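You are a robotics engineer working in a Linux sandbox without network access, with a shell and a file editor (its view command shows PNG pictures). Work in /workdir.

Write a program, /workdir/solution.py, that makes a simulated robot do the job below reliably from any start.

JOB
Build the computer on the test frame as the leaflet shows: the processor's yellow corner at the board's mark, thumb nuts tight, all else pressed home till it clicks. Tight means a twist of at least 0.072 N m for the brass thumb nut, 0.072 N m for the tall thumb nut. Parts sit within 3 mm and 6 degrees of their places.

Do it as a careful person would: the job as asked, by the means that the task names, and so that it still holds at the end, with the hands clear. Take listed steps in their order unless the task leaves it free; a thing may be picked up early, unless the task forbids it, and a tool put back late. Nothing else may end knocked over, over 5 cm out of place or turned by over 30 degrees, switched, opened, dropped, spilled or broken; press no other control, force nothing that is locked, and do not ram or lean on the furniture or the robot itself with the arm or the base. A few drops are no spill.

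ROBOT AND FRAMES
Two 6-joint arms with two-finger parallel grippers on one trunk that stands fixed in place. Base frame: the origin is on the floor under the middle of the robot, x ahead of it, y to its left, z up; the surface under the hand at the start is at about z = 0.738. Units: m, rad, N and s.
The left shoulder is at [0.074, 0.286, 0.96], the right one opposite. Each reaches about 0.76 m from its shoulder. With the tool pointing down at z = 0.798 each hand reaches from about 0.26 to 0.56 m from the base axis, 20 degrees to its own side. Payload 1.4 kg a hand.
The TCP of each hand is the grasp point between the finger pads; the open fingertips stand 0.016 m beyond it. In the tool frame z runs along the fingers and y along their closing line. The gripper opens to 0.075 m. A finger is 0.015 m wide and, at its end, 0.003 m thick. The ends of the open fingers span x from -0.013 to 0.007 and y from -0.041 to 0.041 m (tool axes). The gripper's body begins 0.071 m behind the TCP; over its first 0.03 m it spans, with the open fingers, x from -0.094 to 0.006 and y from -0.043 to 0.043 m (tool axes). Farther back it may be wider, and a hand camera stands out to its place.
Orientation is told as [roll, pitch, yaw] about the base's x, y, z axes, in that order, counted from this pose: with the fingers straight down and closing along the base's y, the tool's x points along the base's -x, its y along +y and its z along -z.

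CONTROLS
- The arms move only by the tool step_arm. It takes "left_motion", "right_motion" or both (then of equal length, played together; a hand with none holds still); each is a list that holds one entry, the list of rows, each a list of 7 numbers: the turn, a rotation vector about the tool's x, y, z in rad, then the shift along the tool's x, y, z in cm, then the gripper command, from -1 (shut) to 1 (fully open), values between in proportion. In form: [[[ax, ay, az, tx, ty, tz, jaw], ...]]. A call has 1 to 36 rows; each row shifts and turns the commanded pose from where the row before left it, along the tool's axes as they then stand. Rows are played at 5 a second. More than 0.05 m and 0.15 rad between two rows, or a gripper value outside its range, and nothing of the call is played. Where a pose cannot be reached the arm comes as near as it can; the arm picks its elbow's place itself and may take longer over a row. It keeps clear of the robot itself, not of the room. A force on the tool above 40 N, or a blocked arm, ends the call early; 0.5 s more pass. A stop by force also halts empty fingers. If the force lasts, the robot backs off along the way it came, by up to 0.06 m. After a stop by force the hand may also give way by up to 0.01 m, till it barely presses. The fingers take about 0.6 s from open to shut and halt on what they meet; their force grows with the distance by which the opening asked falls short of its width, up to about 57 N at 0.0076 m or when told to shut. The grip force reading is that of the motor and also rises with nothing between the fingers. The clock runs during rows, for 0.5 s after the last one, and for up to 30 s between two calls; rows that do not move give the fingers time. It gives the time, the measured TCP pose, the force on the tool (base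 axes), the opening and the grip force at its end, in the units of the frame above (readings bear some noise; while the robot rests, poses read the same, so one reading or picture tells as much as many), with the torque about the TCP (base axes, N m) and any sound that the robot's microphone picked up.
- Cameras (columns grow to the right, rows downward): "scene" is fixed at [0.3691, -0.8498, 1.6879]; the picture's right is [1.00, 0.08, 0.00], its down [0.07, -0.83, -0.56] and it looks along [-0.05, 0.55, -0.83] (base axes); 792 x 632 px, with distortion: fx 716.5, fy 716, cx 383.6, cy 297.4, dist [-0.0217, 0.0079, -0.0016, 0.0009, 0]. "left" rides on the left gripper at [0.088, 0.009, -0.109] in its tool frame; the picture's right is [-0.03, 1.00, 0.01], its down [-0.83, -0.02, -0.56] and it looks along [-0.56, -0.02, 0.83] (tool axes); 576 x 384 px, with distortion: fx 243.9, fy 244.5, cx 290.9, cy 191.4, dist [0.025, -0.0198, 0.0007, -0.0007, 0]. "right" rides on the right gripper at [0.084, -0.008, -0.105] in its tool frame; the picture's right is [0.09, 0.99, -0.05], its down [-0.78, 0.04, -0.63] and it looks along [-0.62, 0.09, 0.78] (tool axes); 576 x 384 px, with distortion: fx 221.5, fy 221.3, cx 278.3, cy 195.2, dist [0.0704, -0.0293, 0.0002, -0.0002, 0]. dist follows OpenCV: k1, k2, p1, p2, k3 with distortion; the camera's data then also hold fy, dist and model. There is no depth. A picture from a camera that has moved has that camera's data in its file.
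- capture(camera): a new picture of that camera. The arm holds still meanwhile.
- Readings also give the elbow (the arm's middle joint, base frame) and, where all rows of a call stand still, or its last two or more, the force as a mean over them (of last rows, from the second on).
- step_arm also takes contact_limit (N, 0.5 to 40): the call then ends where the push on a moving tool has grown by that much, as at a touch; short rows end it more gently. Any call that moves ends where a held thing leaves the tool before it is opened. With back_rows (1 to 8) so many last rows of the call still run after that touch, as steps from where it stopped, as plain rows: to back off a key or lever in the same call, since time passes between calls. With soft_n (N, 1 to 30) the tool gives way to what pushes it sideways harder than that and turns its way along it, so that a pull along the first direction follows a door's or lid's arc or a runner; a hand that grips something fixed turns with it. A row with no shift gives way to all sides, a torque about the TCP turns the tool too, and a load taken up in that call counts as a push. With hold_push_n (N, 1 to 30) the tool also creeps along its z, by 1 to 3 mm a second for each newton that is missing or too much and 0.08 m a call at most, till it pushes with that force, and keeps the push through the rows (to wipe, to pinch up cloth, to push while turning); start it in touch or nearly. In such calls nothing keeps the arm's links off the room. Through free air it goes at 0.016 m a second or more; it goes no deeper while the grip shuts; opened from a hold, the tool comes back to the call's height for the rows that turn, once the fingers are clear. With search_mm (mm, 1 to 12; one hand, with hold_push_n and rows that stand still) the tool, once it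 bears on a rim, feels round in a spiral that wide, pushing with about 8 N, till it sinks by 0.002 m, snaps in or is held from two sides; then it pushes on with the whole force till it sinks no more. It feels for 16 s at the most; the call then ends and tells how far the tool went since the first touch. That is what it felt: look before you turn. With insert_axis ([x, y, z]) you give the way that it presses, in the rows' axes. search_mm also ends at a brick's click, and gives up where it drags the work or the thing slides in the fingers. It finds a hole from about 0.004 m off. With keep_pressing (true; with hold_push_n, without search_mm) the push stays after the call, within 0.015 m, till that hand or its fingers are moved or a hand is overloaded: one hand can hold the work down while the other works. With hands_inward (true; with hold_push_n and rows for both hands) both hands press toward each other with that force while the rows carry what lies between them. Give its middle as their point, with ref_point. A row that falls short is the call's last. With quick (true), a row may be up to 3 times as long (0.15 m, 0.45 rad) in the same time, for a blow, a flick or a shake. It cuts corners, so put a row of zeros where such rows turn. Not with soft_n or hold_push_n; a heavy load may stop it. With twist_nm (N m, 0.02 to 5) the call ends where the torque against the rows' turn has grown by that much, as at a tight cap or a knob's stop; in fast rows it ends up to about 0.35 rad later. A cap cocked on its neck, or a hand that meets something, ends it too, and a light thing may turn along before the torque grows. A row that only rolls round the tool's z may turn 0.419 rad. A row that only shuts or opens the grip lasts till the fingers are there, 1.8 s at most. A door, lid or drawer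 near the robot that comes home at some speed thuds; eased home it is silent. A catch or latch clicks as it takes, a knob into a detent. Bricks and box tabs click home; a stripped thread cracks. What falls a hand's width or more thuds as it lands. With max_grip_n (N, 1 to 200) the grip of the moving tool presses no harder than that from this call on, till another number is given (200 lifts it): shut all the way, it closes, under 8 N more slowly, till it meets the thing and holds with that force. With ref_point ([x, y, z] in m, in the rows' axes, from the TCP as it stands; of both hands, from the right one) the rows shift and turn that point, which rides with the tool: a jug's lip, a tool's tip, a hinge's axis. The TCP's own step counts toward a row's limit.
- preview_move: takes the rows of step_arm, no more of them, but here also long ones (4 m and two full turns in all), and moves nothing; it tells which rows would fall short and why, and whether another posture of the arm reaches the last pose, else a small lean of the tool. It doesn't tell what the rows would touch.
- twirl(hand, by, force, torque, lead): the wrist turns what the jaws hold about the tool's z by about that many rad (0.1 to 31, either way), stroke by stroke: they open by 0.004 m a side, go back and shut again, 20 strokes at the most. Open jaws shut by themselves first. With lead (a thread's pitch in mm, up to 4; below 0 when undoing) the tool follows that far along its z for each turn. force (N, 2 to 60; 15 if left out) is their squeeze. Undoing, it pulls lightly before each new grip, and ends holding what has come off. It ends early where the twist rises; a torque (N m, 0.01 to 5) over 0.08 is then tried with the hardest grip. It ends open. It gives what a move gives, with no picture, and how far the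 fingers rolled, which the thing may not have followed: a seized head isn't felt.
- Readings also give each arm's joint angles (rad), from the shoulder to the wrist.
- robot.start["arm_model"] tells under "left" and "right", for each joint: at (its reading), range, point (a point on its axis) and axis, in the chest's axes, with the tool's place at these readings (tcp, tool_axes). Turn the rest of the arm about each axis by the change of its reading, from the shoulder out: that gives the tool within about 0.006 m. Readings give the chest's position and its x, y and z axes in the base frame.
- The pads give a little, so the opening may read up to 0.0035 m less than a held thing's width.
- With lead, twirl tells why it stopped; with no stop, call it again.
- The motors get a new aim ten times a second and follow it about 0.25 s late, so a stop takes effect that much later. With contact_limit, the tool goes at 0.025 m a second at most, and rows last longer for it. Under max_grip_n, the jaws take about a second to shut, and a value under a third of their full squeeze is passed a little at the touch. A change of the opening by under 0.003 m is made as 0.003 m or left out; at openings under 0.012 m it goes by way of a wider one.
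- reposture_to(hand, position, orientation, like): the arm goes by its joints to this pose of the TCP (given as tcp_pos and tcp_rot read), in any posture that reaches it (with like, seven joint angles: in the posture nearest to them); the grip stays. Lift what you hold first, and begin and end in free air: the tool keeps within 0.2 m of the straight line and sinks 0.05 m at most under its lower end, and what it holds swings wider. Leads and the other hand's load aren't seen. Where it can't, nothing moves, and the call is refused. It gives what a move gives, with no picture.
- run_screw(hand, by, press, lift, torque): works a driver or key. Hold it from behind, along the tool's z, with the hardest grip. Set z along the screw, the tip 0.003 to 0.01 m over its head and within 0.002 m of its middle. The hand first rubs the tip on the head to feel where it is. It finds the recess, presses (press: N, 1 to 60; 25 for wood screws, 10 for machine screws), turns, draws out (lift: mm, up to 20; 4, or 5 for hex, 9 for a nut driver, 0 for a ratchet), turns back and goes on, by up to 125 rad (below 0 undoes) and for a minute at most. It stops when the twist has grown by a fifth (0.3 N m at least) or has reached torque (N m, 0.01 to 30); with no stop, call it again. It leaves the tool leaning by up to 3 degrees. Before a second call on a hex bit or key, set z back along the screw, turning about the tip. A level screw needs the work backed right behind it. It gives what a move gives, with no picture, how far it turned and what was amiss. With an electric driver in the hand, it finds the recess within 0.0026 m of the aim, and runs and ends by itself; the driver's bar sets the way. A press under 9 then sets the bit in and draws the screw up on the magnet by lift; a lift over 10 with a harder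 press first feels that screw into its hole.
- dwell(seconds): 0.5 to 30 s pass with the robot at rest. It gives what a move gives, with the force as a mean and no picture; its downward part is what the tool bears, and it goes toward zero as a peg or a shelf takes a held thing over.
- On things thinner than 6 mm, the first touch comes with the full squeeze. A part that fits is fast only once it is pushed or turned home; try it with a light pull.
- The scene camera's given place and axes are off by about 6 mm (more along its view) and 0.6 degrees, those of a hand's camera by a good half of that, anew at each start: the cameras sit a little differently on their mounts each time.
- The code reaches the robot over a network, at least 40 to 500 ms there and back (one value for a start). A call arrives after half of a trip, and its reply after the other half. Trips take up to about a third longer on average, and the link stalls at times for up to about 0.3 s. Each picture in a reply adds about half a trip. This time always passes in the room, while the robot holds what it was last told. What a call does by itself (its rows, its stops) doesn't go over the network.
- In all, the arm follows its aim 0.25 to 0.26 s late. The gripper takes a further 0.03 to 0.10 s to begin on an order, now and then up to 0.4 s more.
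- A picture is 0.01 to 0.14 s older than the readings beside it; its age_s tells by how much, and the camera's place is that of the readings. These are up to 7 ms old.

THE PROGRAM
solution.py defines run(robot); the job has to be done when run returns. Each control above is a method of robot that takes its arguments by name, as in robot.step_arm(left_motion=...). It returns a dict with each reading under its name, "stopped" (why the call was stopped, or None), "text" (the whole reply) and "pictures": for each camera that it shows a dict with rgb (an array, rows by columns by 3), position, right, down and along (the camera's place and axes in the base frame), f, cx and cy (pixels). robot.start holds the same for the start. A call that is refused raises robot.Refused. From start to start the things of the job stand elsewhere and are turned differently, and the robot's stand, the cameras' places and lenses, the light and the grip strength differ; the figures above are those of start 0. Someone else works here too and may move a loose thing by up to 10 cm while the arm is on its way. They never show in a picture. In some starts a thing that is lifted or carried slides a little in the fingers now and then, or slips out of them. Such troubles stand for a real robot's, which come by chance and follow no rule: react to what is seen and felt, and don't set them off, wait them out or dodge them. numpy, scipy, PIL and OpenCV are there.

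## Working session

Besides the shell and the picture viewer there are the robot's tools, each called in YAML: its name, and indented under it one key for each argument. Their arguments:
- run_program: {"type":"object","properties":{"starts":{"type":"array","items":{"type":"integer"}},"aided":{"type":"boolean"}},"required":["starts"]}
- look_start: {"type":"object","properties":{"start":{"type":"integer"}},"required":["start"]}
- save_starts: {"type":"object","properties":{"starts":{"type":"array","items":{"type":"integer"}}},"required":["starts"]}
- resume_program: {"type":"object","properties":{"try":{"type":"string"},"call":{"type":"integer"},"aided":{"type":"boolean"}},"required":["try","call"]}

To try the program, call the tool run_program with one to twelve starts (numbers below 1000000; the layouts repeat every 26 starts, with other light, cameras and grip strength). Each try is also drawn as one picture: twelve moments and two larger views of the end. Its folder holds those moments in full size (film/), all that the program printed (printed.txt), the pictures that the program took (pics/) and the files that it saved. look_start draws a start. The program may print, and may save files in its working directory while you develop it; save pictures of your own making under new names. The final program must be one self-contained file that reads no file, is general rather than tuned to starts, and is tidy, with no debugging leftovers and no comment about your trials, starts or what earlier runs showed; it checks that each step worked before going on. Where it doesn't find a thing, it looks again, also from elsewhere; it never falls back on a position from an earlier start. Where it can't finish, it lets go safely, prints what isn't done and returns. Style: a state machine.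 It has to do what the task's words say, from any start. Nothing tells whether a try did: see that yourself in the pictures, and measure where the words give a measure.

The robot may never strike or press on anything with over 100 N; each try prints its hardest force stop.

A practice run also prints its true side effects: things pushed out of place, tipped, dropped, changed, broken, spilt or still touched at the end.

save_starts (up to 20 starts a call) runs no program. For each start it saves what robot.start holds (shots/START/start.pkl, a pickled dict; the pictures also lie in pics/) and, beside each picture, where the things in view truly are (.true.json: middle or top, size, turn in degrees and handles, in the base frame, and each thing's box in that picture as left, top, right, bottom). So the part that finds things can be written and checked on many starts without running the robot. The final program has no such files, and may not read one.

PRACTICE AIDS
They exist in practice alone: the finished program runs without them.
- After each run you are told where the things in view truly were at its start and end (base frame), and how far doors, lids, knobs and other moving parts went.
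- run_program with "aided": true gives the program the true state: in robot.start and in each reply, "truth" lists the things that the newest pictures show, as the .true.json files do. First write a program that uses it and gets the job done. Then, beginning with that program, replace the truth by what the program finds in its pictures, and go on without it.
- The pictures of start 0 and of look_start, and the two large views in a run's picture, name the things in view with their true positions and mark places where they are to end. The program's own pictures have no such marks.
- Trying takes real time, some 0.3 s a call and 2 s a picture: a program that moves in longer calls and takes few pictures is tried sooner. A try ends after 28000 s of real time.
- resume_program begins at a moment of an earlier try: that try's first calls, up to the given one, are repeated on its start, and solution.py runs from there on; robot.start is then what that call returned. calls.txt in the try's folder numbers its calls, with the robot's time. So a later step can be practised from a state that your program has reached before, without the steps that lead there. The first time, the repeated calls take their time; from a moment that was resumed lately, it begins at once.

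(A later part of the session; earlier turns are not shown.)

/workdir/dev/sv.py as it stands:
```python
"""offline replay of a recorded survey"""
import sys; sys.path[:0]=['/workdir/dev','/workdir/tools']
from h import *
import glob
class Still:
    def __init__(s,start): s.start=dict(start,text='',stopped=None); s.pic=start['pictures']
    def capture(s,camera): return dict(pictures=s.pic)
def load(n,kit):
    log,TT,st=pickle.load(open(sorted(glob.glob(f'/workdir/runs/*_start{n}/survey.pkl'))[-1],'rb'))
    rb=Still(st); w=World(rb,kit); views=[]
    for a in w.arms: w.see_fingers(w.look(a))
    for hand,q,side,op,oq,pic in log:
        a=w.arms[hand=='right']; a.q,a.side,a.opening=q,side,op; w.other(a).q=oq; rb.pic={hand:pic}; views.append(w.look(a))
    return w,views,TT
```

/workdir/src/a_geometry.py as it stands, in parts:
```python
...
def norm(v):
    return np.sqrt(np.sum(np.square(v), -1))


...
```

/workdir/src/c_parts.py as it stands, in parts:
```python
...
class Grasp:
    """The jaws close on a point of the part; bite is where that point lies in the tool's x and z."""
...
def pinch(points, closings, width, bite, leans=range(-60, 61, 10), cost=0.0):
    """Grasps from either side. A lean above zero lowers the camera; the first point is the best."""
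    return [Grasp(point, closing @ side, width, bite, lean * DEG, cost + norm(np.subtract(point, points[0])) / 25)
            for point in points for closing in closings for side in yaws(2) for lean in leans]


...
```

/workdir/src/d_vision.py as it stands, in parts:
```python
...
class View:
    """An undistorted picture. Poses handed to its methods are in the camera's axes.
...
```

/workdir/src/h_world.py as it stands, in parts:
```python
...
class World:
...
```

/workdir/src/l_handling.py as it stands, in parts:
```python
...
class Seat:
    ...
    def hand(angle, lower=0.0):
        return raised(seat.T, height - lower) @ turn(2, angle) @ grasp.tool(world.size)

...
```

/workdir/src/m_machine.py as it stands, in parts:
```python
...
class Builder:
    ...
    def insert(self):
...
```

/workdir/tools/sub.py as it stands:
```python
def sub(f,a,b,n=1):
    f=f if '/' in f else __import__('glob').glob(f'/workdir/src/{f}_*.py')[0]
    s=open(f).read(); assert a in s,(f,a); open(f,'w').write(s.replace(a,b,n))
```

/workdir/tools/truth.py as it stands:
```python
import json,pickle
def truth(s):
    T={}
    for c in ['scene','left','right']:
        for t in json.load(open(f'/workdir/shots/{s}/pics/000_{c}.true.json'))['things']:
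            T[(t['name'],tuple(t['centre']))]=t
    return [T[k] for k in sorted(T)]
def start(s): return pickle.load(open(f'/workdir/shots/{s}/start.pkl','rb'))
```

View /workdir/v/a.png

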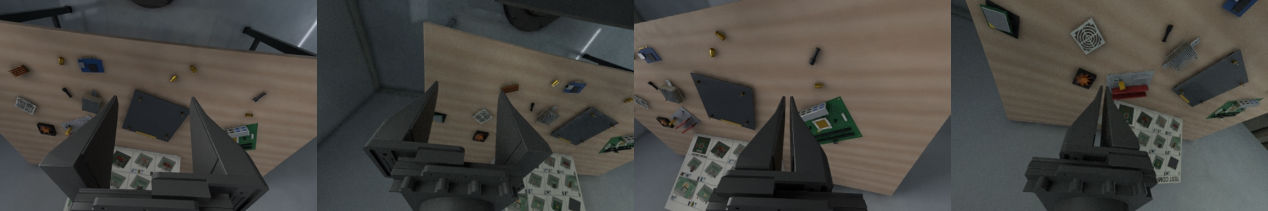

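```bash
cd /workdir && python - <<'E'
import sys; sys.path.insert(0,'tools')
from sub import sub
sub('d','''        wooden = some[(abs(some[:, 1:] - PALETTE["table"][1:3]) < 0.17).all(1)]
        self.wood = np.median(wooden, 0) if len(wooden) > 1500 else wood
''','''        if wood is None:
            warmth = some[:, 1] - some[:, 2]
            wood = np.median(some[warmth > 0.6 * np.percentile(warmth, 90)], 0)
        wooden = some[(abs(some - wood)[:, 1:] < 0.12).all(1)]
        self.wood = np.median(wooden, 0) if len(wooden) > 1500 else wood
''')
sub('d',"wood is the table's colour as last seen.","wood is the table's colour as last seen, if it has been.")
sub('g','''        self.wood = np.array([4.55, *PALETTE["table"][1:3]])
        view = View(picture, 1, self.wood)
''','''        view = View(picture, 1, None)
''')
sub('g','''        self.tint = (grey / grey.mean()) ** 0.9
''','''        self.tint = (grey / grey.mean()) ** 0.9
        self.wood = View(picture, self.tint, None).wood
''')
sub('c','rings = [(14, -4.4, 6.6, 0, 2.5), (0, -16, 7.3, -0.1, 4.6), (-14, -28, 7.3, 0.6, 7.2), (-43, -70, 6.6, 4, 20)]','rings = [(16, -4.4, 6.6, 0, 2.5), (2, -16, 7.3, -0.1, 4.6), (-12, -28, 7.3, 0.6, 7.2), (-41, -70, 6.6, 4, 20)]')
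sub('i','''FINGER_ROWS = [(14.7, -2.5, 5.4, 1.3, 1.3), (11, -5.3, 5.3, 1.5, 1.5), (6, -9, 5.2, 1.9, 1.9), (0, -13.7, 5, 2.3, 2.3),
               (-7, -19, 4.4, 3.2, 2.9), (-15, -26, 3.8, 4.3, 3.6), (-25, -38, 2, 7.5, 5.5), (-38, -54, 0, 11.5, 8)]''',
'''FINGER_ROWS = [(14.7, -7.5, 5.6, 1.3, 1.3), (11, -8, 5.3, 1.5, 1.5), (6, -10.6, 5.2, 1.9, 1.9), (0, -15.3, 5, 2.4, 2.4),
               (-7, -20.6, 4.4, 3.3, 3), (-15, -28.5, 3.8, 4.6, 3.8), (-25, -41, 2, 7.8, 5.7), (-38, -57, 0, 12, 8)]''')
sub('c','''def pinch(points, closings, width, bite, leans=range(-60, 61, 10), cost=0.0):
    """Grasps from either side. A lean above zero lowers the camera; the first point is the best."""
    return [Grasp(point, closing @ side, width, bite, lean * DEG, cost + norm(np.subtract(point, points[0])) / 25)
''','''def pinch(points, closings, width, depth, leans=range(-60, 61, 10), cost=0.0, lying=False):
    """Grasps from either side. A lean above zero lowers the camera; the first point is the best."""
    return [Grasp(point, closing @ side, width, depth, lean * DEG, cost + norm(np.subtract(point, points[0])) / 25, lying)
''')
sub('c','''    """The jaws close on a point of the part; bite is where that point lies in the tool's x and z."""

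    def __init__(self, point, closing, width, bite, lean, cost):
        self.point, self.width, self.lean, self.cost = np.array(point) * MM, width * MM, lean, cost
        self.bite = np.array([bite[0], 0, bite[1]]) * MM
''','''    """The jaws close on a point of the part. bite is where that point lies in the tool's axes: toward the corner
    of the fingertips that is lowest as the part is taken, standing or lying."""

    def __init__(self, point, closing, width, depth, lean, cost, lying):
        self.point, self.width, self.lean, self.cost = np.array(point) * MM, width * MM, lean, cost
        tipping = lean - lying * np.copysign(np.pi / 2, lean)
        self.bite = np.array([-1 + np.clip(12 * tipping, -4.5, 4.5) * (depth >= TIP), 0, depth]) * MM
''')
sub('c','DEEP, MIDWAY, TIP, VERY_TIP = (-2, 4), (0.5, 10), (1.5, 12), (2, 14.5)','DEEP, MIDWAY, TIP, VERY_TIP = 4, 10, 12, 14')
sub('c','range(-135, 136, 5), 0.2)','range(-135, 136, 5), 0.2, True)')
sub('c','VERY_TIP, ALL_ROUND, 3)]','VERY_TIP, ALL_ROUND, 3, True)]')
sub('c','(1.5, 13.5), ALL_ROUND, 0.5)','VERY_TIP, ALL_ROUND, 0.5, True)')
sub('c','VERY_TIP, ALL_ROUND, 1)]','VERY_TIP, ALL_ROUND, 1, True)]')
E
cat > /tmp/c.py <<'E'
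import sys; sys.path[:0]=['/workdir/dev']
from reach import *
for n in range(28):
    w=World(Still(start(n)),KIT); print(n,*[(a.wood*100).round().astype(int) for a in w.arms],end='; ')
print()
for K in (MEMORY,CARD): print(K.name,sorted({(tuple((g.point*1e3).round().tolist()),tuple(abs(g.hand[:3,1]).round().tolist()),tuple((-g.hand[:3,2].round()+0).tolist())) for g in K.grasps if g.lean==0}))
E
python /tmp/c.py
```

```text
0 [474  11 -15] [473  14 -18]; 1 [489  20 -25] [499  19 -23]; 2 [422  12 -14] [444  11 -14]; 3 [456  12 -17] [464  10 -15]; 4 [469  13 -24] [460  13 -24]; 5 [462   7 -33] [457   8 -40]; 6 [462  13 -30] [463  10 -32]; 7 [473   2 -25] [491   2 -28]; 8 [462  15 -23] [474  17 -21]; 9 [455  16 -18] [460  17 -14]; 10 [481   6 -24] [486   6 -25]; 11 [475  14 -22] [487  15 -16]; 12 [468  13 -15] [469  11 -16]; 13 [470  14 -23] [473  14 -21]; 14 [482  12 -19] [488  14 -18]; 15 [476  14 -28] [481  12 -34]; 16 [456  14 -12] [452  14 -13]; 17 [466  13 -37] [468  12 -38]; 18 [477  16 -21] [482  18 -19]; 19 [483   9 -27] [496  10 -32]; 20 [456   9 -33] [450   8 -35]; 21 [481  12 -15] [464  12 -16]; 22 [455   6 -27] [467   5 -28]; 23 [460   9 -35] [457  11 -35]; 24 [479   8 -26] [485   6 -26]; 25 [481  16 -18] [475  19 -21]; 26 [472   8 -21] [484   6 -21]; 27 [498  15 -27] [487  13 -27]; 
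memory module [((-48.0, 0.0, 16.0), (0.0, 0.0, 1.0), (1.0, 0.0, 0.0)), ((-25.0, 0.0, 23.0), (0.0, 1.0, 0.0), (0.0, 0.0, 1.0)), ((0.0, 0.0, 23.0), (0.0, 1.0, 0.0), (0.0, 0.0, 1.0)), ((25.0, 0.0, 23.0), (0.0, 1.0, 0.0), (0.0, 0.0, 1.0)), ((48.0, 0.0, 16.0), (0.0, 0.0, 1.0), (1.0, 0.0, 0.0))]
network card [((-4.0, 26.0, 22.0), (0.0, 0.0, 1.0), (0.0, -1.0, 0.0)), ((-4.0, 26.0, 22.0), (0.0, 1.0, 0.0), (0.0, 0.0, 1.0)), ((0.0, -5.0, 36.0), (1.0, 0.0, 0.0), (0.0, 0.0, 1.0)), ((0.0, -4.0, 34.0), (1.0, 0.0, 0.0), (0.0, 0.0, 1.0)), ((4.0, 26.0, 22.0), (0.0, 0.0, 1.0), (0.0, -1.0, 0.0)), ((4.0, 26.0, 22.0), (0.0, 1.0, 0.0), (0.0, 0.0, 1.0))]
```

```bash
cd /workdir && wc -l src/* dev/*.py tools/* && cat src/a_geometry.py src/b_solids.py
```

```text
    105 src/a_geometry.py
    132 src/b_solids.py
    219 src/c_parts.py
    358 src/d_vision.py
     64 src/e_kinematics.py
    118 src/f_estimate.py
    189 src/g_arm.py
    168 src/h_world.py
    143 src/i_motion.py
    223 src/j_transfer.py
    130 src/k_finding.py
    314 src/l_handling.py
    179 src/m_machine.py
    162 dev/base0.py
      4 dev/core.py
     76 dev/exp.py
     65 dev/fitpart.py
    130 dev/h.py
     56 dev/mfit.py
     41 dev/mock.py
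     16 dev/plan.py
    146 dev/pmodels.py
     27 dev/reach.py
     73 dev/run.py
     14 dev/sv.py
     34 dev/t2.py
      0 tools/__pycache__
     30 tools/draw.py
      2 tools/last.sh
     12 tools/log.py
     13 tools/lv.py
     16 tools/mont.py
      9 tools/o.py
     10 tools/o.sh
     19 tools/ortho.py
     12 tools/plot.py
      3 tools/sub.py
      8 tools/truth.py
   3320 totalwc: tools/__pycache__: Is a directory
```

```bash
cd /workdir && cat src/c_parts.py
```

```text
# ---------------------------------------------------------------------------------------------
# The kit: how each part looks (mm at full size, standing as it is built in) and how it is held
# ---------------------------------------------------------------------------------------------

CORNERS = [(-1, -1), (1, -1), (1, 1), (-1, 1)]
STUDS = [(-78, -78), (78, -78), (78, 78), (-78, 56)]
POSTS = [(-50, 12), (40, 12)]


def frame_solids():
    solids = [box(105, 99.5, (8.1, 13.2), "slate"), box(45, (89.2, 97.3), film(13.2), "yellow")]
    for (x, y), (a, b) in zip(STUDS, CORNERS):
        solids += [rod(x, y, 3.6, (13.2, 25.2), "brass"), rod(x, y, (1.5, 1.1), (25.2, 35.5), "steel", 6),
                   rod(90 * a, 85 * b, 9, (0, 8.1), "black", 8)]
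    return solids


def board_solids():
    solids = [box(85, 85, (0, 1.6), "green"),
              box(44.8, (63.5, 85), (1.6, 31.2), "mirror"), box(44.8, (63.5, 85), film(31.2), "steel"),
              box(about(-5, 23.4), about(12, 23.4), (1.6, 4.5), "white"),
              box(about(-5, 17), about(12, 17), film(4.5), "gold"),
              prism([(-37, -20), (-28, -20), (-37, -11)], film(1.6), "yellow"),
              box(about(68.5, 2.8), about(16, 15), (1.6, 6.3), "white"),
              box(about(-73, 3.7), about(2, 23.2), (1.6, 8.4), "white"),
              box(about(-73, 1), about(2, 20.5), film(8.4), "black"),
              box(7.8, about(-78, 4), (1.6, 13.3), "mirror"), box(7.8, about(-78, 4), film(13.3), "steel"),
              box(6.3, about(-78, 2.5), film(13.3, 2), "mirror")]
    solids += [box(68.3, about(y, 3.8), (1.6, 8.3), "black") for y in (-36, -60)]
    solids += [rod(-4.3 + 10.55 * k, 52.1, 2.6, (1.6, 7.5), "steel", 8) for k in range(-3, 4)]
    for x, y in POSTS:
        solids += [rod(x, y, 4, (1.6, 12.5), "black"), rod(x, y, 1.5, (12.5, 24.5), "steel", 6)]
    for a, b in CORNERS:
        solids += [box((-5 + a * 13.1, -5 + a * 23.4), (12 + b * 20.6, 12 + b * 23.4), (4.5, 7.1), "white"),
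                   box((-5 + a * 20.6, -5 + a * 23.4), (12 + b * 13.1, 12 + b * 20.6), (4.5, 7.1), "white")]
    return solids


def nut_solids(length, material):
    return [rod(0, 0, 5.8, (0, 1.7), material), rod(0, 0, 4.15, (1.7, length - 11), material),
            rod(0, 0, 6.5, (length - 11, length), material), rod(0, 0, 1.7, (-0.02, length + 0.02), "shade", 8)]


def processor_solids():
    return [box(20, 20, (0, 1.6), "green"), box(16.85, 16.85, (1.6, 4.3), "mirror"),
            box(16.85, 16.85, film(4.3), "steel"),
            prism([(-15.8, -15.8), (-7, -15.8), (-15.8, -7)], film(4.3, 2), "yellow")]


def storage_solids():
    solids = [box(6.35, 16.6, (0, 4.8), "black"), box(11, 30, (4.8, 6.5), "green"), box(11, 28, (6.5, 8.3), "copper")]
    return solids + [box(about(5 * k, 1), 28, (8.3, 14.5), "copper") for k in range(-2, 3)]


def sink_solids():
    solids = [box(19, 19, (0, 7), "steel"), box(28.8, 30, (7, 30.3), "shade")]
    solids += [box(about(x, 0.78), 30, film(30.3), "steel") for x in np.linspace(-29.58, 29.58, 17)]
    solids += [rod(25 * a, 25 * b, (1.6, 1), (30.3, 36), "steel", 6) for a, b in CORNERS]
    for a in (-1, 1):
        solids += [box(about(29.58 * a, 0.78), 30, (7, 30.3), "mirror"), box((19 * a, 53 * a), 7.8, (4.8, 6.4), "steel"),
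                   rod(45 * a, 0, 2.1, film(6.4), "shade", 8)]
    return solids


def fan_solids():
    return [box(30, 30, (0, 14), "black"), rod(0, 0, 27, film(14), "blades", 16), rod(0, 0, 11, film(14, 2), "orange")]


def guard_solids():
    solids = [box(30, 30, (5.4, 10), "white"), box(26.5, 26.5, film(10), "shade"),
              box(1, 26.5, film(10, 10), "white"), box(26.5, 1, film(10, 10), "white")]
    for k, radius in enumerate((26, 20, 13.5, 7)):
        solids += [rod(0, 0, radius + 1, film(10, 2 * k + 2), "white", 20),
                   rod(0, 0, radius - 1, film(10, 2 * k + 3), "shade", 20)]
    for a, b in CORNERS:
        solids += [box((20.5 * a, 26.5 * a), (20.5 * b, 26.5 * b), film(10, 10), "white"),
                   rod(25 * a, 25 * b, (0.9, 1.5), (0, 5.4), "white", 6)]
    return solids


def memory_solids():
    return [box(66.7, 0.6, (0, 29.6), "green"), box(64, 3.45, (7, 31.5), "red"),
            box((-65, 7), 0.62, (0.3, 3.5), "gold"), box((10, 65), 0.62, (0.3, 3.5), "gold"),
            box((-58, -19.5), (-3.47, -3.45), (10, 26.5), "white")]


def card_solids():
    solids = [box(0.7, 34, (7.1, 46.2), "blue"), box(3.85, (-16, 6.4), (20.2, 42), "black"),
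              box(5.9, (17.3, 34.9), (14.2, 30.1), "steel")]
    for start, end in ((-20, -10.2), (-7.8, 20)):
        solids += [box(0.7, (start, end), (0, 7.1), "blue"), box(0.72, (start + 1, end - 1), (0.6, 4.1), "gold")]
    return solids


def stick_solids():
    return [box(6, 2.25, (0, 11), "steel"), box(8.05, 3.85, (11, 43), "yellow")]


def tray_solids():
    return [box(78, 49.3, (0, 3.5), "grey"), box(70.5, about(39.7, 4.5), (3.5, 9), "grey"),
            box(70.5, about(6.7, 4.5), (3.5, 9), "grey"), box(about(-34, 25), about(-31.3, 4), (3.5, 9), "grey"),
            box(about(42.5, 8.5), about(-31.3, 5.2), (3.5, 12.3), "grey")]


def carrier_solids():
    return [rod(0, 0, 28, (0, 2.6), "black"), rod(0, 0, 16, (2.6, 11.1), "black")]


def finger_solids(opening):
    rings = [(16, -4.4, 6.6, 0, 2.5), (2, -16, 7.3, -0.1, 4.6), (-12, -28, 7.3, 0.6, 7.2), (-41, -70, 6.6, 4, 20)]
    solids = []
    for side in (-1, 1):
        corners = [[(x, side * (opening / MM / 2 + y), z) for x, y in ((x0, y0), (x1, y0), (x1, y1), (x0, y1))]
                   for z, x0, x1, y0, y1 in rings]
        solids += [Solid(a, b, "finger") for a, b in zip(corners, corners[1:])]
    return solids


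def hand_solids(opening):
    """The fingers and, roughly, what else of a hand may hide things."""
    half = opening / MM / 2
    roots = [box((-90, 8), (side * (half - 1), side * (half + 28)), (-75, -38), "finger") for side in (-1, 1)]
    return finger_solids(opening) + roots + [box((-98, 8), 46, (-210, -58), "finger")]


class Grasp:
    """The jaws close on a point of the part. bite is where that point lies in the tool's axes: toward the corner
    of the fingertips that is lowest as the part is taken, standing or lying."""

    def __init__(self, point, closing, width, depth, lean, cost, lying):
        self.point, self.width, self.lean, self.cost = np.array(point) * MM, width * MM, lean, cost
        tipping = lean - lying * np.copysign(np.pi / 2, lean)
        self.bite = np.array([-1 + np.clip(12 * tipping, -4.5, 4.5) * (depth >= TIP), 0, depth]) * MM
        self.hand = closing @ turn(1, np.pi - lean) @ shift(-self.bite)

    def tool(self, scale):
        return shift(self.point * scale) @ self.hand


def pinch(points, closings, width, depth, leans=range(-60, 61, 10), cost=0.0, lying=False):
    """Grasps from either side. A lean above zero lowers the camera; the first point is the best."""
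    return [Grasp(point, closing @ side, width, depth, lean * DEG, cost + norm(np.subtract(point, points[0])) / 25, lying)
            for point in points for closing in closings for side in yaws(2) for lean in leans]


UPRIGHT, OVERTURNED = np.eye(4), turn(0, np.pi)
ON_X_FACES = [turn(1, -np.pi / 2), turn(1, np.pi / 2)]
ON_Y_FACES = [turn(0, -np.pi / 2), turn(0, np.pi / 2)]
ALONG_X, ALONG_Y, ALONG_Z = [turn(2, np.pi / 2)], [np.eye(4)], [turn(0, np.pi / 2)]
ACROSS_Z = [turn(2, np.pi / 2) @ turn(0, np.pi / 2)]
DEEP, MIDWAY, TIP, VERY_TIP = 4, 10, 12, 14
ALL_ROUND, FINE = range(-140, 141, 10), range(-55, 56, 5)


class Kind:
    """A sort of part.

    turns: in how many ways round it fits its seat. lookalikes: turns about its middle that hardly change its
    outline. rests: how it is laid out; tumbles: how else it may lie after a fall; stable: the numbers of those
    of both in which it may be set down. perch: how high its holder keeps it (mm); wobble: how far it may tilt
    as it lies (degrees). squeeze: grip force (N). mouth: how far above its seat it meets its guides (mm).
    handed: whether it may pass from hand to hand.
    """

    def __init__(self, name, solids, grasps=(), turns=1, lookalikes=(), rests=(UPRIGHT,), tumbles=(), stable=(0,),
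                 perch=0.0, wobble=0.5, squeeze=30, mouth=0.0, clicks=True, handed=False):
        self.name, self.shape, self.grasps, self.stable = name, Shape(solids), list(grasps), stable
        self.turns, self.rests, self.usual_rests = yaws(turns), np.array([*rests, *tumbles]), len(rests)
        self.lookalikes = shift(self.shape.middle) @ np.array([UPRIGHT, *lookalikes]) @ shift(-self.shape.middle)
        self.perch, self.wobble, self.squeeze, self.mouth = perch * MM, wobble, squeeze, mouth * MM
        self.clicks, self.handed = clicks, handed


def nut_kind(name, length, material):
    head = [(0, 0, length - 5.5)]
    grasps = (pinch(head, ALONG_Y, 12.8, MIDWAY, range(-30, 31, 10)) + pinch(head, ALONG_Y, 12.8, TIP, range(-135, 136, 5), 0.2, True)
              + pinch([(0, 0, length / 2)], ALONG_Z, length, TIP, [0], 0.6))
    return Kind(name, nut_solids(length, material), grasps, turns=24, lookalikes=[OVERTURNED],
                rests=[ON_X_FACES[0], UPRIGHT], tumbles=[OVERTURNED], stable=(0, 1), wobble=1.5, squeeze=20, mouth=9,
                clicks=False)


FRAME = Kind("test frame", frame_solids(), lookalikes=yaws(4)[1:], wobble=0.05)
BOARD = Kind("mainboard", board_solids(),
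             pinch([(x, 74.2, 21) for x in (0, -30, 30)], ALONG_Y, 21.5, DEEP)
             + pinch([(x, -36, 6) for x in (0, -30, 30, -55, 55)], ALONG_Y, 7.6, TIP, cost=1.5)
             + [grasp for x, y in POSTS for grasp in pinch([(x, y, 8.5)], yaws(16)[:8], 8, MIDWAY, cost=2)],
             wobble=0.05, squeeze=57, mouth=10.3, clicks=False)
BRASS_NUT = nut_kind("brass thumb nut", 20, "brass")
TALL_NUT = nut_kind("tall thumb nut", 36, "black")
PROCESSOR = Kind("processor", processor_solids(), pinch([(x, 0, 1.2) for x in (0, -8, 8)], ALONG_Y, 40, VERY_TIP)
                 + pinch([(0, y, 1.2) for y in (0, -8, 8)], ALONG_X, 40, VERY_TIP),
                 lookalikes=yaws(4)[1:], perch=11.2, squeeze=15, mouth=2.6)
STORAGE = Kind("storage module", storage_solids(), pinch([(0, y, 10.5) for y in (0, -20, 20)], ALONG_X, 22, MIDWAY)
               + pinch([(0, 0, 10)], ALONG_Y, 60, MIDWAY, cost=0.5), turns=2, mouth=4.5)
SINK = Kind("heat sink", sink_solids(), pinch([(0, 0, 22)], ALONG_X + ALONG_Y, 60.4, DEEP)
            + [grasp for way in yaws(4)[:2] for x in (-22, 22)
               for grasp in pinch(apply(way, [(x, 0, 23)]), [way], 60.4, MIDWAY, FINE, 1)],
            turns=2, squeeze=40, mouth=10.8)
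FAN = Kind("cooling fan", fan_solids(), pinch([(x, 0, 8.5) for x in (0, -12, 12, -24, 24)], ALONG_Y, 60, MIDWAY, FINE),
           turns=4, mouth=5.7)
GUARD = Kind("fan guard", guard_solids(), pinch([(x, 0, 8) for x in (0, -12, 12, -24, 24)], ALONG_Y, 60, TIP, FINE),
             turns=4, squeeze=20, mouth=5.4)
MEMORY = Kind("memory module", memory_solids(), pinch([(x, 0, 23) for x in (0, -25, 25)], ALONG_Y, 6.9, DEEP)
              + pinch([(x, 0, 25) for x in (0, -45, 45, -58, 58)], ALONG_Y, 6.9, MIDWAY, range(-65, 66, 10), 0.2)
              + [grasp for x in (-48, 48) for grasp in pinch([(x, 0, 15.7)], ACROSS_Z, 31.5, VERY_TIP, ALL_ROUND, 3, True)],
              lookalikes=yaws(2)[1:], tumbles=ON_Y_FACES, stable=(), perch=3.5, squeeze=40, mouth=6.5, handed=True)
STICK = Kind("boot stick", stick_solids(), pinch([(0, 0, 33)], ALONG_Y, 7.7, DEEP) + pinch([(0, 0, 33)], ALONG_X, 16.1, DEEP)
             + pinch([(0, 0, z) for z in (37, 14)], ALONG_X, 16.1, VERY_TIP, ALL_ROUND, 0.5, True),
             turns=2, tumbles=ON_Y_FACES[:1], stable=(0, 1), perch=3.5, mouth=10, handed=True)
CARD = Kind("network card", card_solids(), pinch([(0, -4, 34)], ALONG_X, 7.7, DEEP) + pinch([(0, -5, 36)], ALONG_X, 7.7, MIDWAY, cost=0.2)
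            + [grasp for x in (-4, 4) for grasp in pinch([(x, 26.1, 22.1)], ALONG_Y + ALONG_Z, 16.8, VERY_TIP, ALL_ROUND, 1, True)],
            lookalikes=[turn(1, np.pi)], rests=ON_X_FACES, stable=(0, 1), wobble=5, mouth=6.5, handed=True)
TRAY = Kind("slotted stand", tray_solids(), lookalikes=yaws(2)[1:], wobble=0.05)
CARRIER = Kind("chip carrier", carrier_solids())
KIT = [FRAME, BOARD, GUARD, CARD, FAN, STORAGE, SINK, TRAY, MEMORY, MEMORY, STICK, PROCESSOR, CARRIER,
       *[BRASS_NUT] * 4, *[TALL_NUT] * 2]
```

```bash
cd /workdir && cat src/a_geometry.py src/b_solids.py src/e_kinematics.py src/f_estimate.py
```

```text
import copy
import enum
import functools
import itertools

import cv2
import numpy as np
from scipy.spatial.transform import Rotation

# ---------------------------------------------------------------------------------------------
# Poses
# ---------------------------------------------------------------------------------------------

MM = 1e-3
DEG = np.pi / 180
UP = np.array([0.0, 0.0, 1.0])


def turn(axis, angle):
    """Pose(s) turned about the x (0), y (1) or z (2) axis."""
    angle = np.asarray(angle, float)
    T = np.tile(np.eye(4), angle.shape + (1, 1))
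    i, j = (axis + 1) % 3, (axis + 2) % 3
    T[..., i, i] = T[..., j, j] = np.cos(angle)
    T[..., j, i] = np.sin(angle)
    T[..., i, j] = -T[..., j, i]
    return T


def shift(offset):
    """Pose(s) shifted by a vector."""
    offset = np.asarray(offset, float)
    T = np.tile(np.eye(4), offset.shape[:-1] + (1, 1))
    T[..., :3, 3] = offset
    return T


def pose(axes, place):
    T = shift(place)
    T[..., :3, :3] = axes
    return T


def inverse(T):
    axes = np.swapaxes(T[..., :3, :3], -1, -2)
    return pose(axes, -(axes @ T[..., :3, 3:])[..., 0])


def apply(T, points):
    """Points (n x 3) carried by pose(s) T."""
    return points @ np.swapaxes(T[..., :3, :3], -1, -2) + T[..., None, :3, 3]


def from_twist(twist):
    """Pose from a rotation vector followed by a shift."""
    return pose(cv2.Rodrigues(np.array(twist[:3], float))[0], twist[3:])


def to_twist(T):
    return np.concatenate([Rotation.from_matrix(T[..., :3, :3]).as_rotvec(), T[..., :3, 3]], -1)


def skew(v):
    return np.array([[0, -v[2], v[1]], [v[2], 0, -v[0]], [-v[1], v[0], 0]])


def adjoint(T):
    """Matrix that takes a small twist in T's own axes to the axes in which T is given."""
    A = np.zeros((6, 6))
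    A[:3, :3] = A[3:, 3:] = T[:3, :3]
    A[3:, :3] = skew(T[:3, 3]) @ T[:3, :3]
    return A


def norm(v):
    return np.sqrt(np.sum(np.square(v), -1))


def unit(v):
    return v / np.maximum(norm(v), 1e-12)[..., None]


def between(A, B, shares):
    """Poses on the straight way from A to B."""
    twist = to_twist(inverse(A) @ B)
    return np.array([A @ from_twist(twist * share) for share in shares])


def straight(A, B, step):
    """Poses after A up to B, no more than a step apart."""
    twist = to_twist(inverse(A) @ B)
    count = int(max(norm(twist[3:]), 0.2 * norm(twist[:3])) / step) + 1
    return between(A, B, np.arange(1, count + 1) / count)


def raised(T, height):
    return shift(UP * height) @ T


def yaws(count):
    return turn(2, np.arange(count) * 2 * np.pi / count)


def angle_from_up(direction):
    return np.arccos(np.clip(direction[..., 2], -1, 1))


# ---------------------------------------------------------------------------------------------
# Shapes made of convex solids, and what a ray meets on them
# ---------------------------------------------------------------------------------------------

# Material: log brightness against the table, log red/green, log blue/green; then their spreads.
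PALETTE = {
    "table": (0.00, 0.11, -0.33, 0.30, 0.035, 0.05),
    "green": (-0.72, -0.70, -0.36, 0.30, 0.28, 0.13),
    "black": (-1.20, 0.00, 0.00, 0.40, 0.08, 0.12),
    "slate": (-0.65, -0.05, 0.06, 0.28, 0.07, 0.10),
    "white": (0.15, 0.01, -0.01, 0.30, 0.06, 0.09),
    "grey": (-0.15, 0.00, 0.04, 0.30, 0.07, 0.09),
    "steel": (-0.10, -0.01, 0.00, 0.42, 0.08, 0.12),
    "mirror": (-0.45, -0.10, -0.20, 0.55, 0.35, 0.20),
    "yellow": (-0.15, 0.25, -1.08, 0.32, 0.09, 0.28),
    "gold": (-0.35, 0.22, -0.95, 0.40, 0.10, 0.28),
    "orange": (-0.25, 0.62, -0.62, 0.35, 0.12, 0.22),
    "blades": (-0.85, 0.52, -0.45, 0.60, 0.22, 0.30),
    "brass": (-0.50, 0.26, -1.05, 0.50, 0.10, 0.33),
    "copper": (-0.60, 0.55, -0.47, 0.50, 0.16, 0.20),
    "red": (-0.70, 0.84, -0.08, 0.35, 0.20, 0.15),
    "blue": (-0.55, -0.40, 0.45, 0.30, 0.20, 0.17),
    "shade": (-0.65, 0.08, -0.17, 0.45, 0.10, 0.18),
    "finger": (-1.00, 0.03, -0.05, 0.40, 0.08, 0.12),
}
MATERIAL = {name: k for k, name in enumerate(PALETTE)}


class Solid:
    """Convex body between two rings of corners (mm)."""

    def __init__(self, lower, upper, material, smooth=False):
        self.corners = np.vstack([lower, upper]) * MM
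        self.material, self.smooth = material, smooth

    def faces(self):
        n = len(self.corners) // 2
        sides = [[k, (k + 1) % n, n + (k + 1) % n, n + k] for k in range(n)]
        return sides + [list(range(n)), list(range(n, 2 * n))]

    def edges(self):
        """Rows of two corners, the two faces that meet there, and whether the edge is sharp."""
        n = len(self.corners) // 2
        for k in range(n):
            yield k, (k + 1) % n, k, n, True
            yield n + k, n + (k + 1) % n, k, n + 1, True
            yield k, n + k, k, (k - 1) % n, not self.smooth


def prism(outline, z, material):
    rings = [[(x, y, level) for x, y in outline] for level in z]
    return Solid(*rings, material)


def box(x, y, z, material):
    """Each of x, y and z is a range, or a half size about zero."""
    x, y, z = ((-v, v) if np.isscalar(v) else v for v in (x, y, z))
    return prism([(x[0], y[0]), (x[1], y[0]), (x[1], y[1]), (x[0], y[1])], z, material)


def rod(x, y, radius, z, material, sides=12):
    """Upright cylinder, or a cone where two radii are given."""
    angles = np.arange(sides) * 2 * np.pi / sides
    rings = [[(x + r * np.cos(a), y + r * np.sin(a), level) for a in angles]
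             for r, level in zip(np.broadcast_to(radius, 2), z)]
    return Solid(*rings, material, smooth=True)


def about(middle, half):
    return middle - half, middle + half


def film(level, layer=1):
    """Height range of a mark that is printed on a surface."""
    return level, level + 0.015 * layer


class Shape:
    """The faces and edges of several solids, laid out for casting many rays at once."""

    def __init__(self, solids):
        planes, owner, ends, sides, sharp = [], [], [], [], []
        for number, solid in enumerate(solids):
            first, middle = len(planes), solid.corners.mean(0)
            for face in solid.faces():
                ring = solid.corners[face]
                normal = unit(np.cross(ring - ring[0], np.roll(ring, -1, 0) - ring[0]).sum(0))
                normal *= np.sign(normal @ (ring.mean(0) - middle))
                planes.append([*normal, normal @ ring.mean(0)])
                owner.append(number)
            for a, b, one, other, is_sharp in solid.edges():
                ends.append(solid.corners[[a, b]])
                sides.append([first + one, first + other])
                sharp.append(is_sharp)
        self.normals, self.offsets = np.array(planes)[:, :3], np.array(planes)[:, 3]
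        self.owner = np.array(owner)
        self.material = np.array([MATERIAL[s.material] for s in solids])[self.owner]
        self.ends, self.sides, self.sharp = np.array(ends), np.array(sides), np.array(sharp)
        self.corners = np.vstack([s.corners for s in solids])
        self.low, self.high = self.corners.min(0), self.corners.max(0)
        self.middle = (self.low + self.high) / 2
        self.radius = norm(self.corners - self.middle).max()
        blocks = np.array([[s.corners.min(0), s.corners.max(0)] for s in solids])
        self.blocks = blocks[np.ptp(blocks, axis=1).min(1) > 0.3 * MM]

    def scaled(self, factor):
        other = copy.copy(self)
        for name in ("offsets", "ends", "corners", "low", "high", "middle", "radius", "blocks"):
            setattr(other, name, getattr(self, name) * factor)
        return other

    def cast(self, eye, rays):
        """Nearness (1 / distance in ray lengths, 0 for a miss) and number of the face each ray meets."""
        room = self.offsets - self.normals @ eye
        front = room < 0
        count = self.owner[-1] + 1
        usable = (np.bincount(self.owner[front], minlength=count) > 0)[self.owner]
        scaled = (self.normals / np.where(abs(room) < 1e-9, 1e-9, room)[:, None]).astype(np.float32)
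        rays = rays.astype(np.float32)
        fronts, backs = np.flatnonzero(front), np.flatnonzero(~front & usable)
        if not len(fronts) or not len(rays):
            return np.zeros(len(rays)), np.zeros(len(rays), int)
        groups = [np.flatnonzero(np.diff(self.owner[f], prepend=-1)) for f in (fronts, backs)]
        crossing = rays @ scaled[fronts].T
        enter = np.minimum.reduceat(crossing, groups[0], axis=1)
        leave = np.maximum.reduceat(rays @ scaled[backs].T, groups[1], axis=1)
        enter[enter <= np.maximum(leave, 0)] = 0
        nearest = self.owner[fronts[groups[0]]][enter.argmax(1)]
        crossing[self.owner[fronts] != nearest[:, None]] = np.inf
        return enter.max(1), fronts[crossing.argmin(1)]


# ---------------------------------------------------------------------------------------------
# Arm kinematics
# ---------------------------------------------------------------------------------------------

SHOULDER = {"left": np.array([0.06, 0.3, 0.96]), "right": np.array([0.06, -0.3, 0.96])}
LINKS = [(0, 0, 0), (0.02, 0, 0), (0, 0, 0.264), (0.245, 0, 0.06), (0, 0, -0.074), (0, 0, 0)]
AXES = [2, 1, 1, 1, 0, 2]
DOWN = turn(1, np.pi)
WRIST_TO_TOOL = shift((-0.044, 0, -0.1663)) @ DOWN
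LOWEST = np.array([-2.58, -1.536, -1.536, -3.107, -1.536, -2.059])
HIGHEST = np.array([2.58, 2.059, 1.483, -0.035, 1.536, 2.059])
STIFFNESS = np.array([80.0, 80.0, 80.0, 10.0, 10.0, 10.0])
LINK_MASSES = [(1, 1.47, (0, 0, 0.13)), (2, 0.98, (0.12, 0, 0.055)), (3, 0.47, (0, 0, -0.05)),
               (4, 0.4, (0, 0, 0)), (5, 0.75, (0, 0, -0.07))]


def link_poses(hand, q):
    """Poses of the six links and of the tool."""
    poses = [shift(SHOULDER[hand])]
    for k in range(6):
        poses.append(poses[-1] @ shift(LINKS[k]) @ turn(AXES[k], q[..., k]))
    return poses[1:] + [poses[-1] @ WRIST_TO_TOOL]


def tool_pose(hand, q):
    return link_poses(hand, q)[-1]


def joints_for(hand, T):
    """Joint angles for tool pose(s), and the room (rad) left to the nearest limit."""
    wrist = T @ inverse(WRIST_TO_TOOL)
    x, y, z = np.moveaxis(wrist[..., :3, 3] - SHOULDER[hand], -1, 0)
    swing = np.arctan2(y, x)
    M = turn(2, -swing) @ wrist
    pitch = np.arctan2(M[..., 0, 2], M[..., 2, 2])
    out, up = np.hypot(x, y) - 0.02 + 0.074 * np.sin(pitch), z + 0.074 * np.cos(pitch)
    upper, fore = 0.264, np.hypot(0.245, 0.06)
    cosine = (out ** 2 + up ** 2 - upper ** 2 - fore ** 2) / (2 * upper * fore)
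    bend = np.arccos(np.clip(cosine, -1, 1))
    lift = np.arctan2(out, up) - np.arctan2(fore * np.sin(bend), upper + fore * np.cos(bend))
    elbow = bend - np.arctan2(0.245, 0.06)
    q = np.stack([swing, lift, elbow, pitch - lift - elbow, np.arcsin(np.clip(-M[..., 1, 2], -1, 1)),
                  np.arctan2(M[..., 1, 0], M[..., 1, 1])], -1)
    stretch = bend - 0.15 - np.maximum(cosine - 1, 0)
    return q, np.minimum(np.minimum(q - LOWEST, HIGHEST - q).min(-1), stretch)


def jacobian(hand, q):
    """Twist of the tool, in its own axes, for a turn of each joint."""
    poses = link_poses(hand, q)
    return np.stack([adjoint(inverse(poses[6]) @ poses[k])[:, AXES[k]] for k in range(6)], 1)


def gravity_torques(hand, q):
    poses = link_poses(hand, q)
    torques = np.zeros(6)
    for link, mass, middle in LINK_MASSES:
        place = poses[link][:3] @ (*middle, 1)
        for k in range(1, link + 1):
            lever, axis = place - poses[k][:3, 3], poses[k][:3, AXES[k]]
            torques[k] += 9.81 * mass * (lever[0] * axis[1] - lever[1] * axis[0])
    return torques


# ---------------------------------------------------------------------------------------------
# One Kalman filter for all that is uncertain: the arms' errors, the cameras and the things
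# ---------------------------------------------------------------------------------------------

def spread(degrees, millimetres):
    """Covariance of a twist."""
    return np.diag(np.r_[np.broadcast_to(degrees, 3) * DEG, np.broadcast_to(millimetres, 3) * MM] ** 2)


def play(T, axes, degrees, millimetres):
    """Covariance, in T's own axes, of a twist that has these spreads in other axes."""
    A = adjoint(inverse(T) @ axes)
    return A @ spread(degrees, millimetres) @ A.T


class Placed:
    """A pose T together with J, the twist that it makes for a change of the filter's unknowns."""

    def __init__(self, T, J):
        self.T, self.J = T, J

    def __matmul__(self, other):
        if not isinstance(other, Placed):
            other = Placed(other, 0)
        return Placed(self.T @ other.T, adjoint(inverse(other.T)) @ self.J + other.J)

    def inverse(self):
        return Placed(inverse(self.T), -adjoint(self.T) @ self.J)


class Unknown:
    """Some numbers that the filter estimates."""

    def __init__(self, belief, value, sigma):
        self.belief, self.value = belief, np.array(value, float)
        self.rows = slice(belief.used, belief.used + len(value))
        self.J = np.eye(belief.SIZE)[self.rows]
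        belief.used += len(value)
        belief.unknowns.append(self)
        self.loosen(np.diag(np.broadcast_to(sigma, len(value))) ** 2)

    def correct(self, change):
        self.value = self.value + change

    def loosen(self, covariance):
        self.belief.P[self.rows, self.rows] += covariance

    def derive(self, J):
        """From now on these numbers' errors are J times the errors of the present unknowns."""
        P = self.belief.P
        P[self.rows] = J @ P
        P[:, self.rows] = P @ J.T


class UnknownPose(Unknown):
    def __init__(self, belief, T, covariance):
        super().__init__(belief, np.zeros(6), 0.0)
        self.T = T
        self.loosen(covariance)

    def correct(self, change):
        self.T = self.T @ from_twist(change)

    def placed(self):
        return Placed(self.T, self.J)

    def assign(self, placed, covariance):
        self.T = placed.T
        self.derive(placed.J)
        self.loosen(covariance)


class Belief:
    SIZE = 200

    def __init__(self):
        self.P = np.zeros((self.SIZE, self.SIZE))
        self.unknowns, self.used = [], 0

    def certain(self, T):
        return Placed(T, np.zeros((6, self.SIZE)))

    def covariance(self, J):
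        return J @ self.P @ J.T

    def surprise(self, J, miss, information):
        """Squared distance, in spreads, of a measurement from what was expected."""
        return miss @ np.linalg.solve(np.eye(len(J)) + information @ self.covariance(J), information @ miss)

    def update(self, J, miss, information):
        gain = self.P @ J.T @ np.linalg.solve(np.eye(len(J)) + information @ self.covariance(J), information)
        self.P -= gain @ (J @ self.P)
        self.P = (self.P + self.P.T) / 2
        self.correct(gain @ miss)

    def correct(self, change):
        for unknown in self.unknowns:
            unknown.correct(change[unknown.rows])

    def adjust(self, measure):
        """Weigh all that measure() yields together, so that the odd wrong one loses out. Returns the doubt left."""
        moved = np.zeros(self.SIZE)
        for tolerance in np.geomspace(5000, 20, 7):
            H, g = np.zeros_like(self.P), np.zeros(self.SIZE)
            for J, miss, information in measure():
                weighted = J.T @ information / (1 + miss @ information @ miss / tolerance) ** 2
                H, g = H + weighted @ J, g + weighted @ (miss + J @ moved)
            left = np.linalg.solve(np.eye(self.SIZE) + self.P @ H, self.P)
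            self.correct(left @ g - moved)
            moved = left @ g
        return (left + left.T) / 2


def blunted(information, covariance):
    """The information that is left when a measurement has this further error."""
    return np.linalg.solve(np.eye(6) + information @ covariance, information)
```

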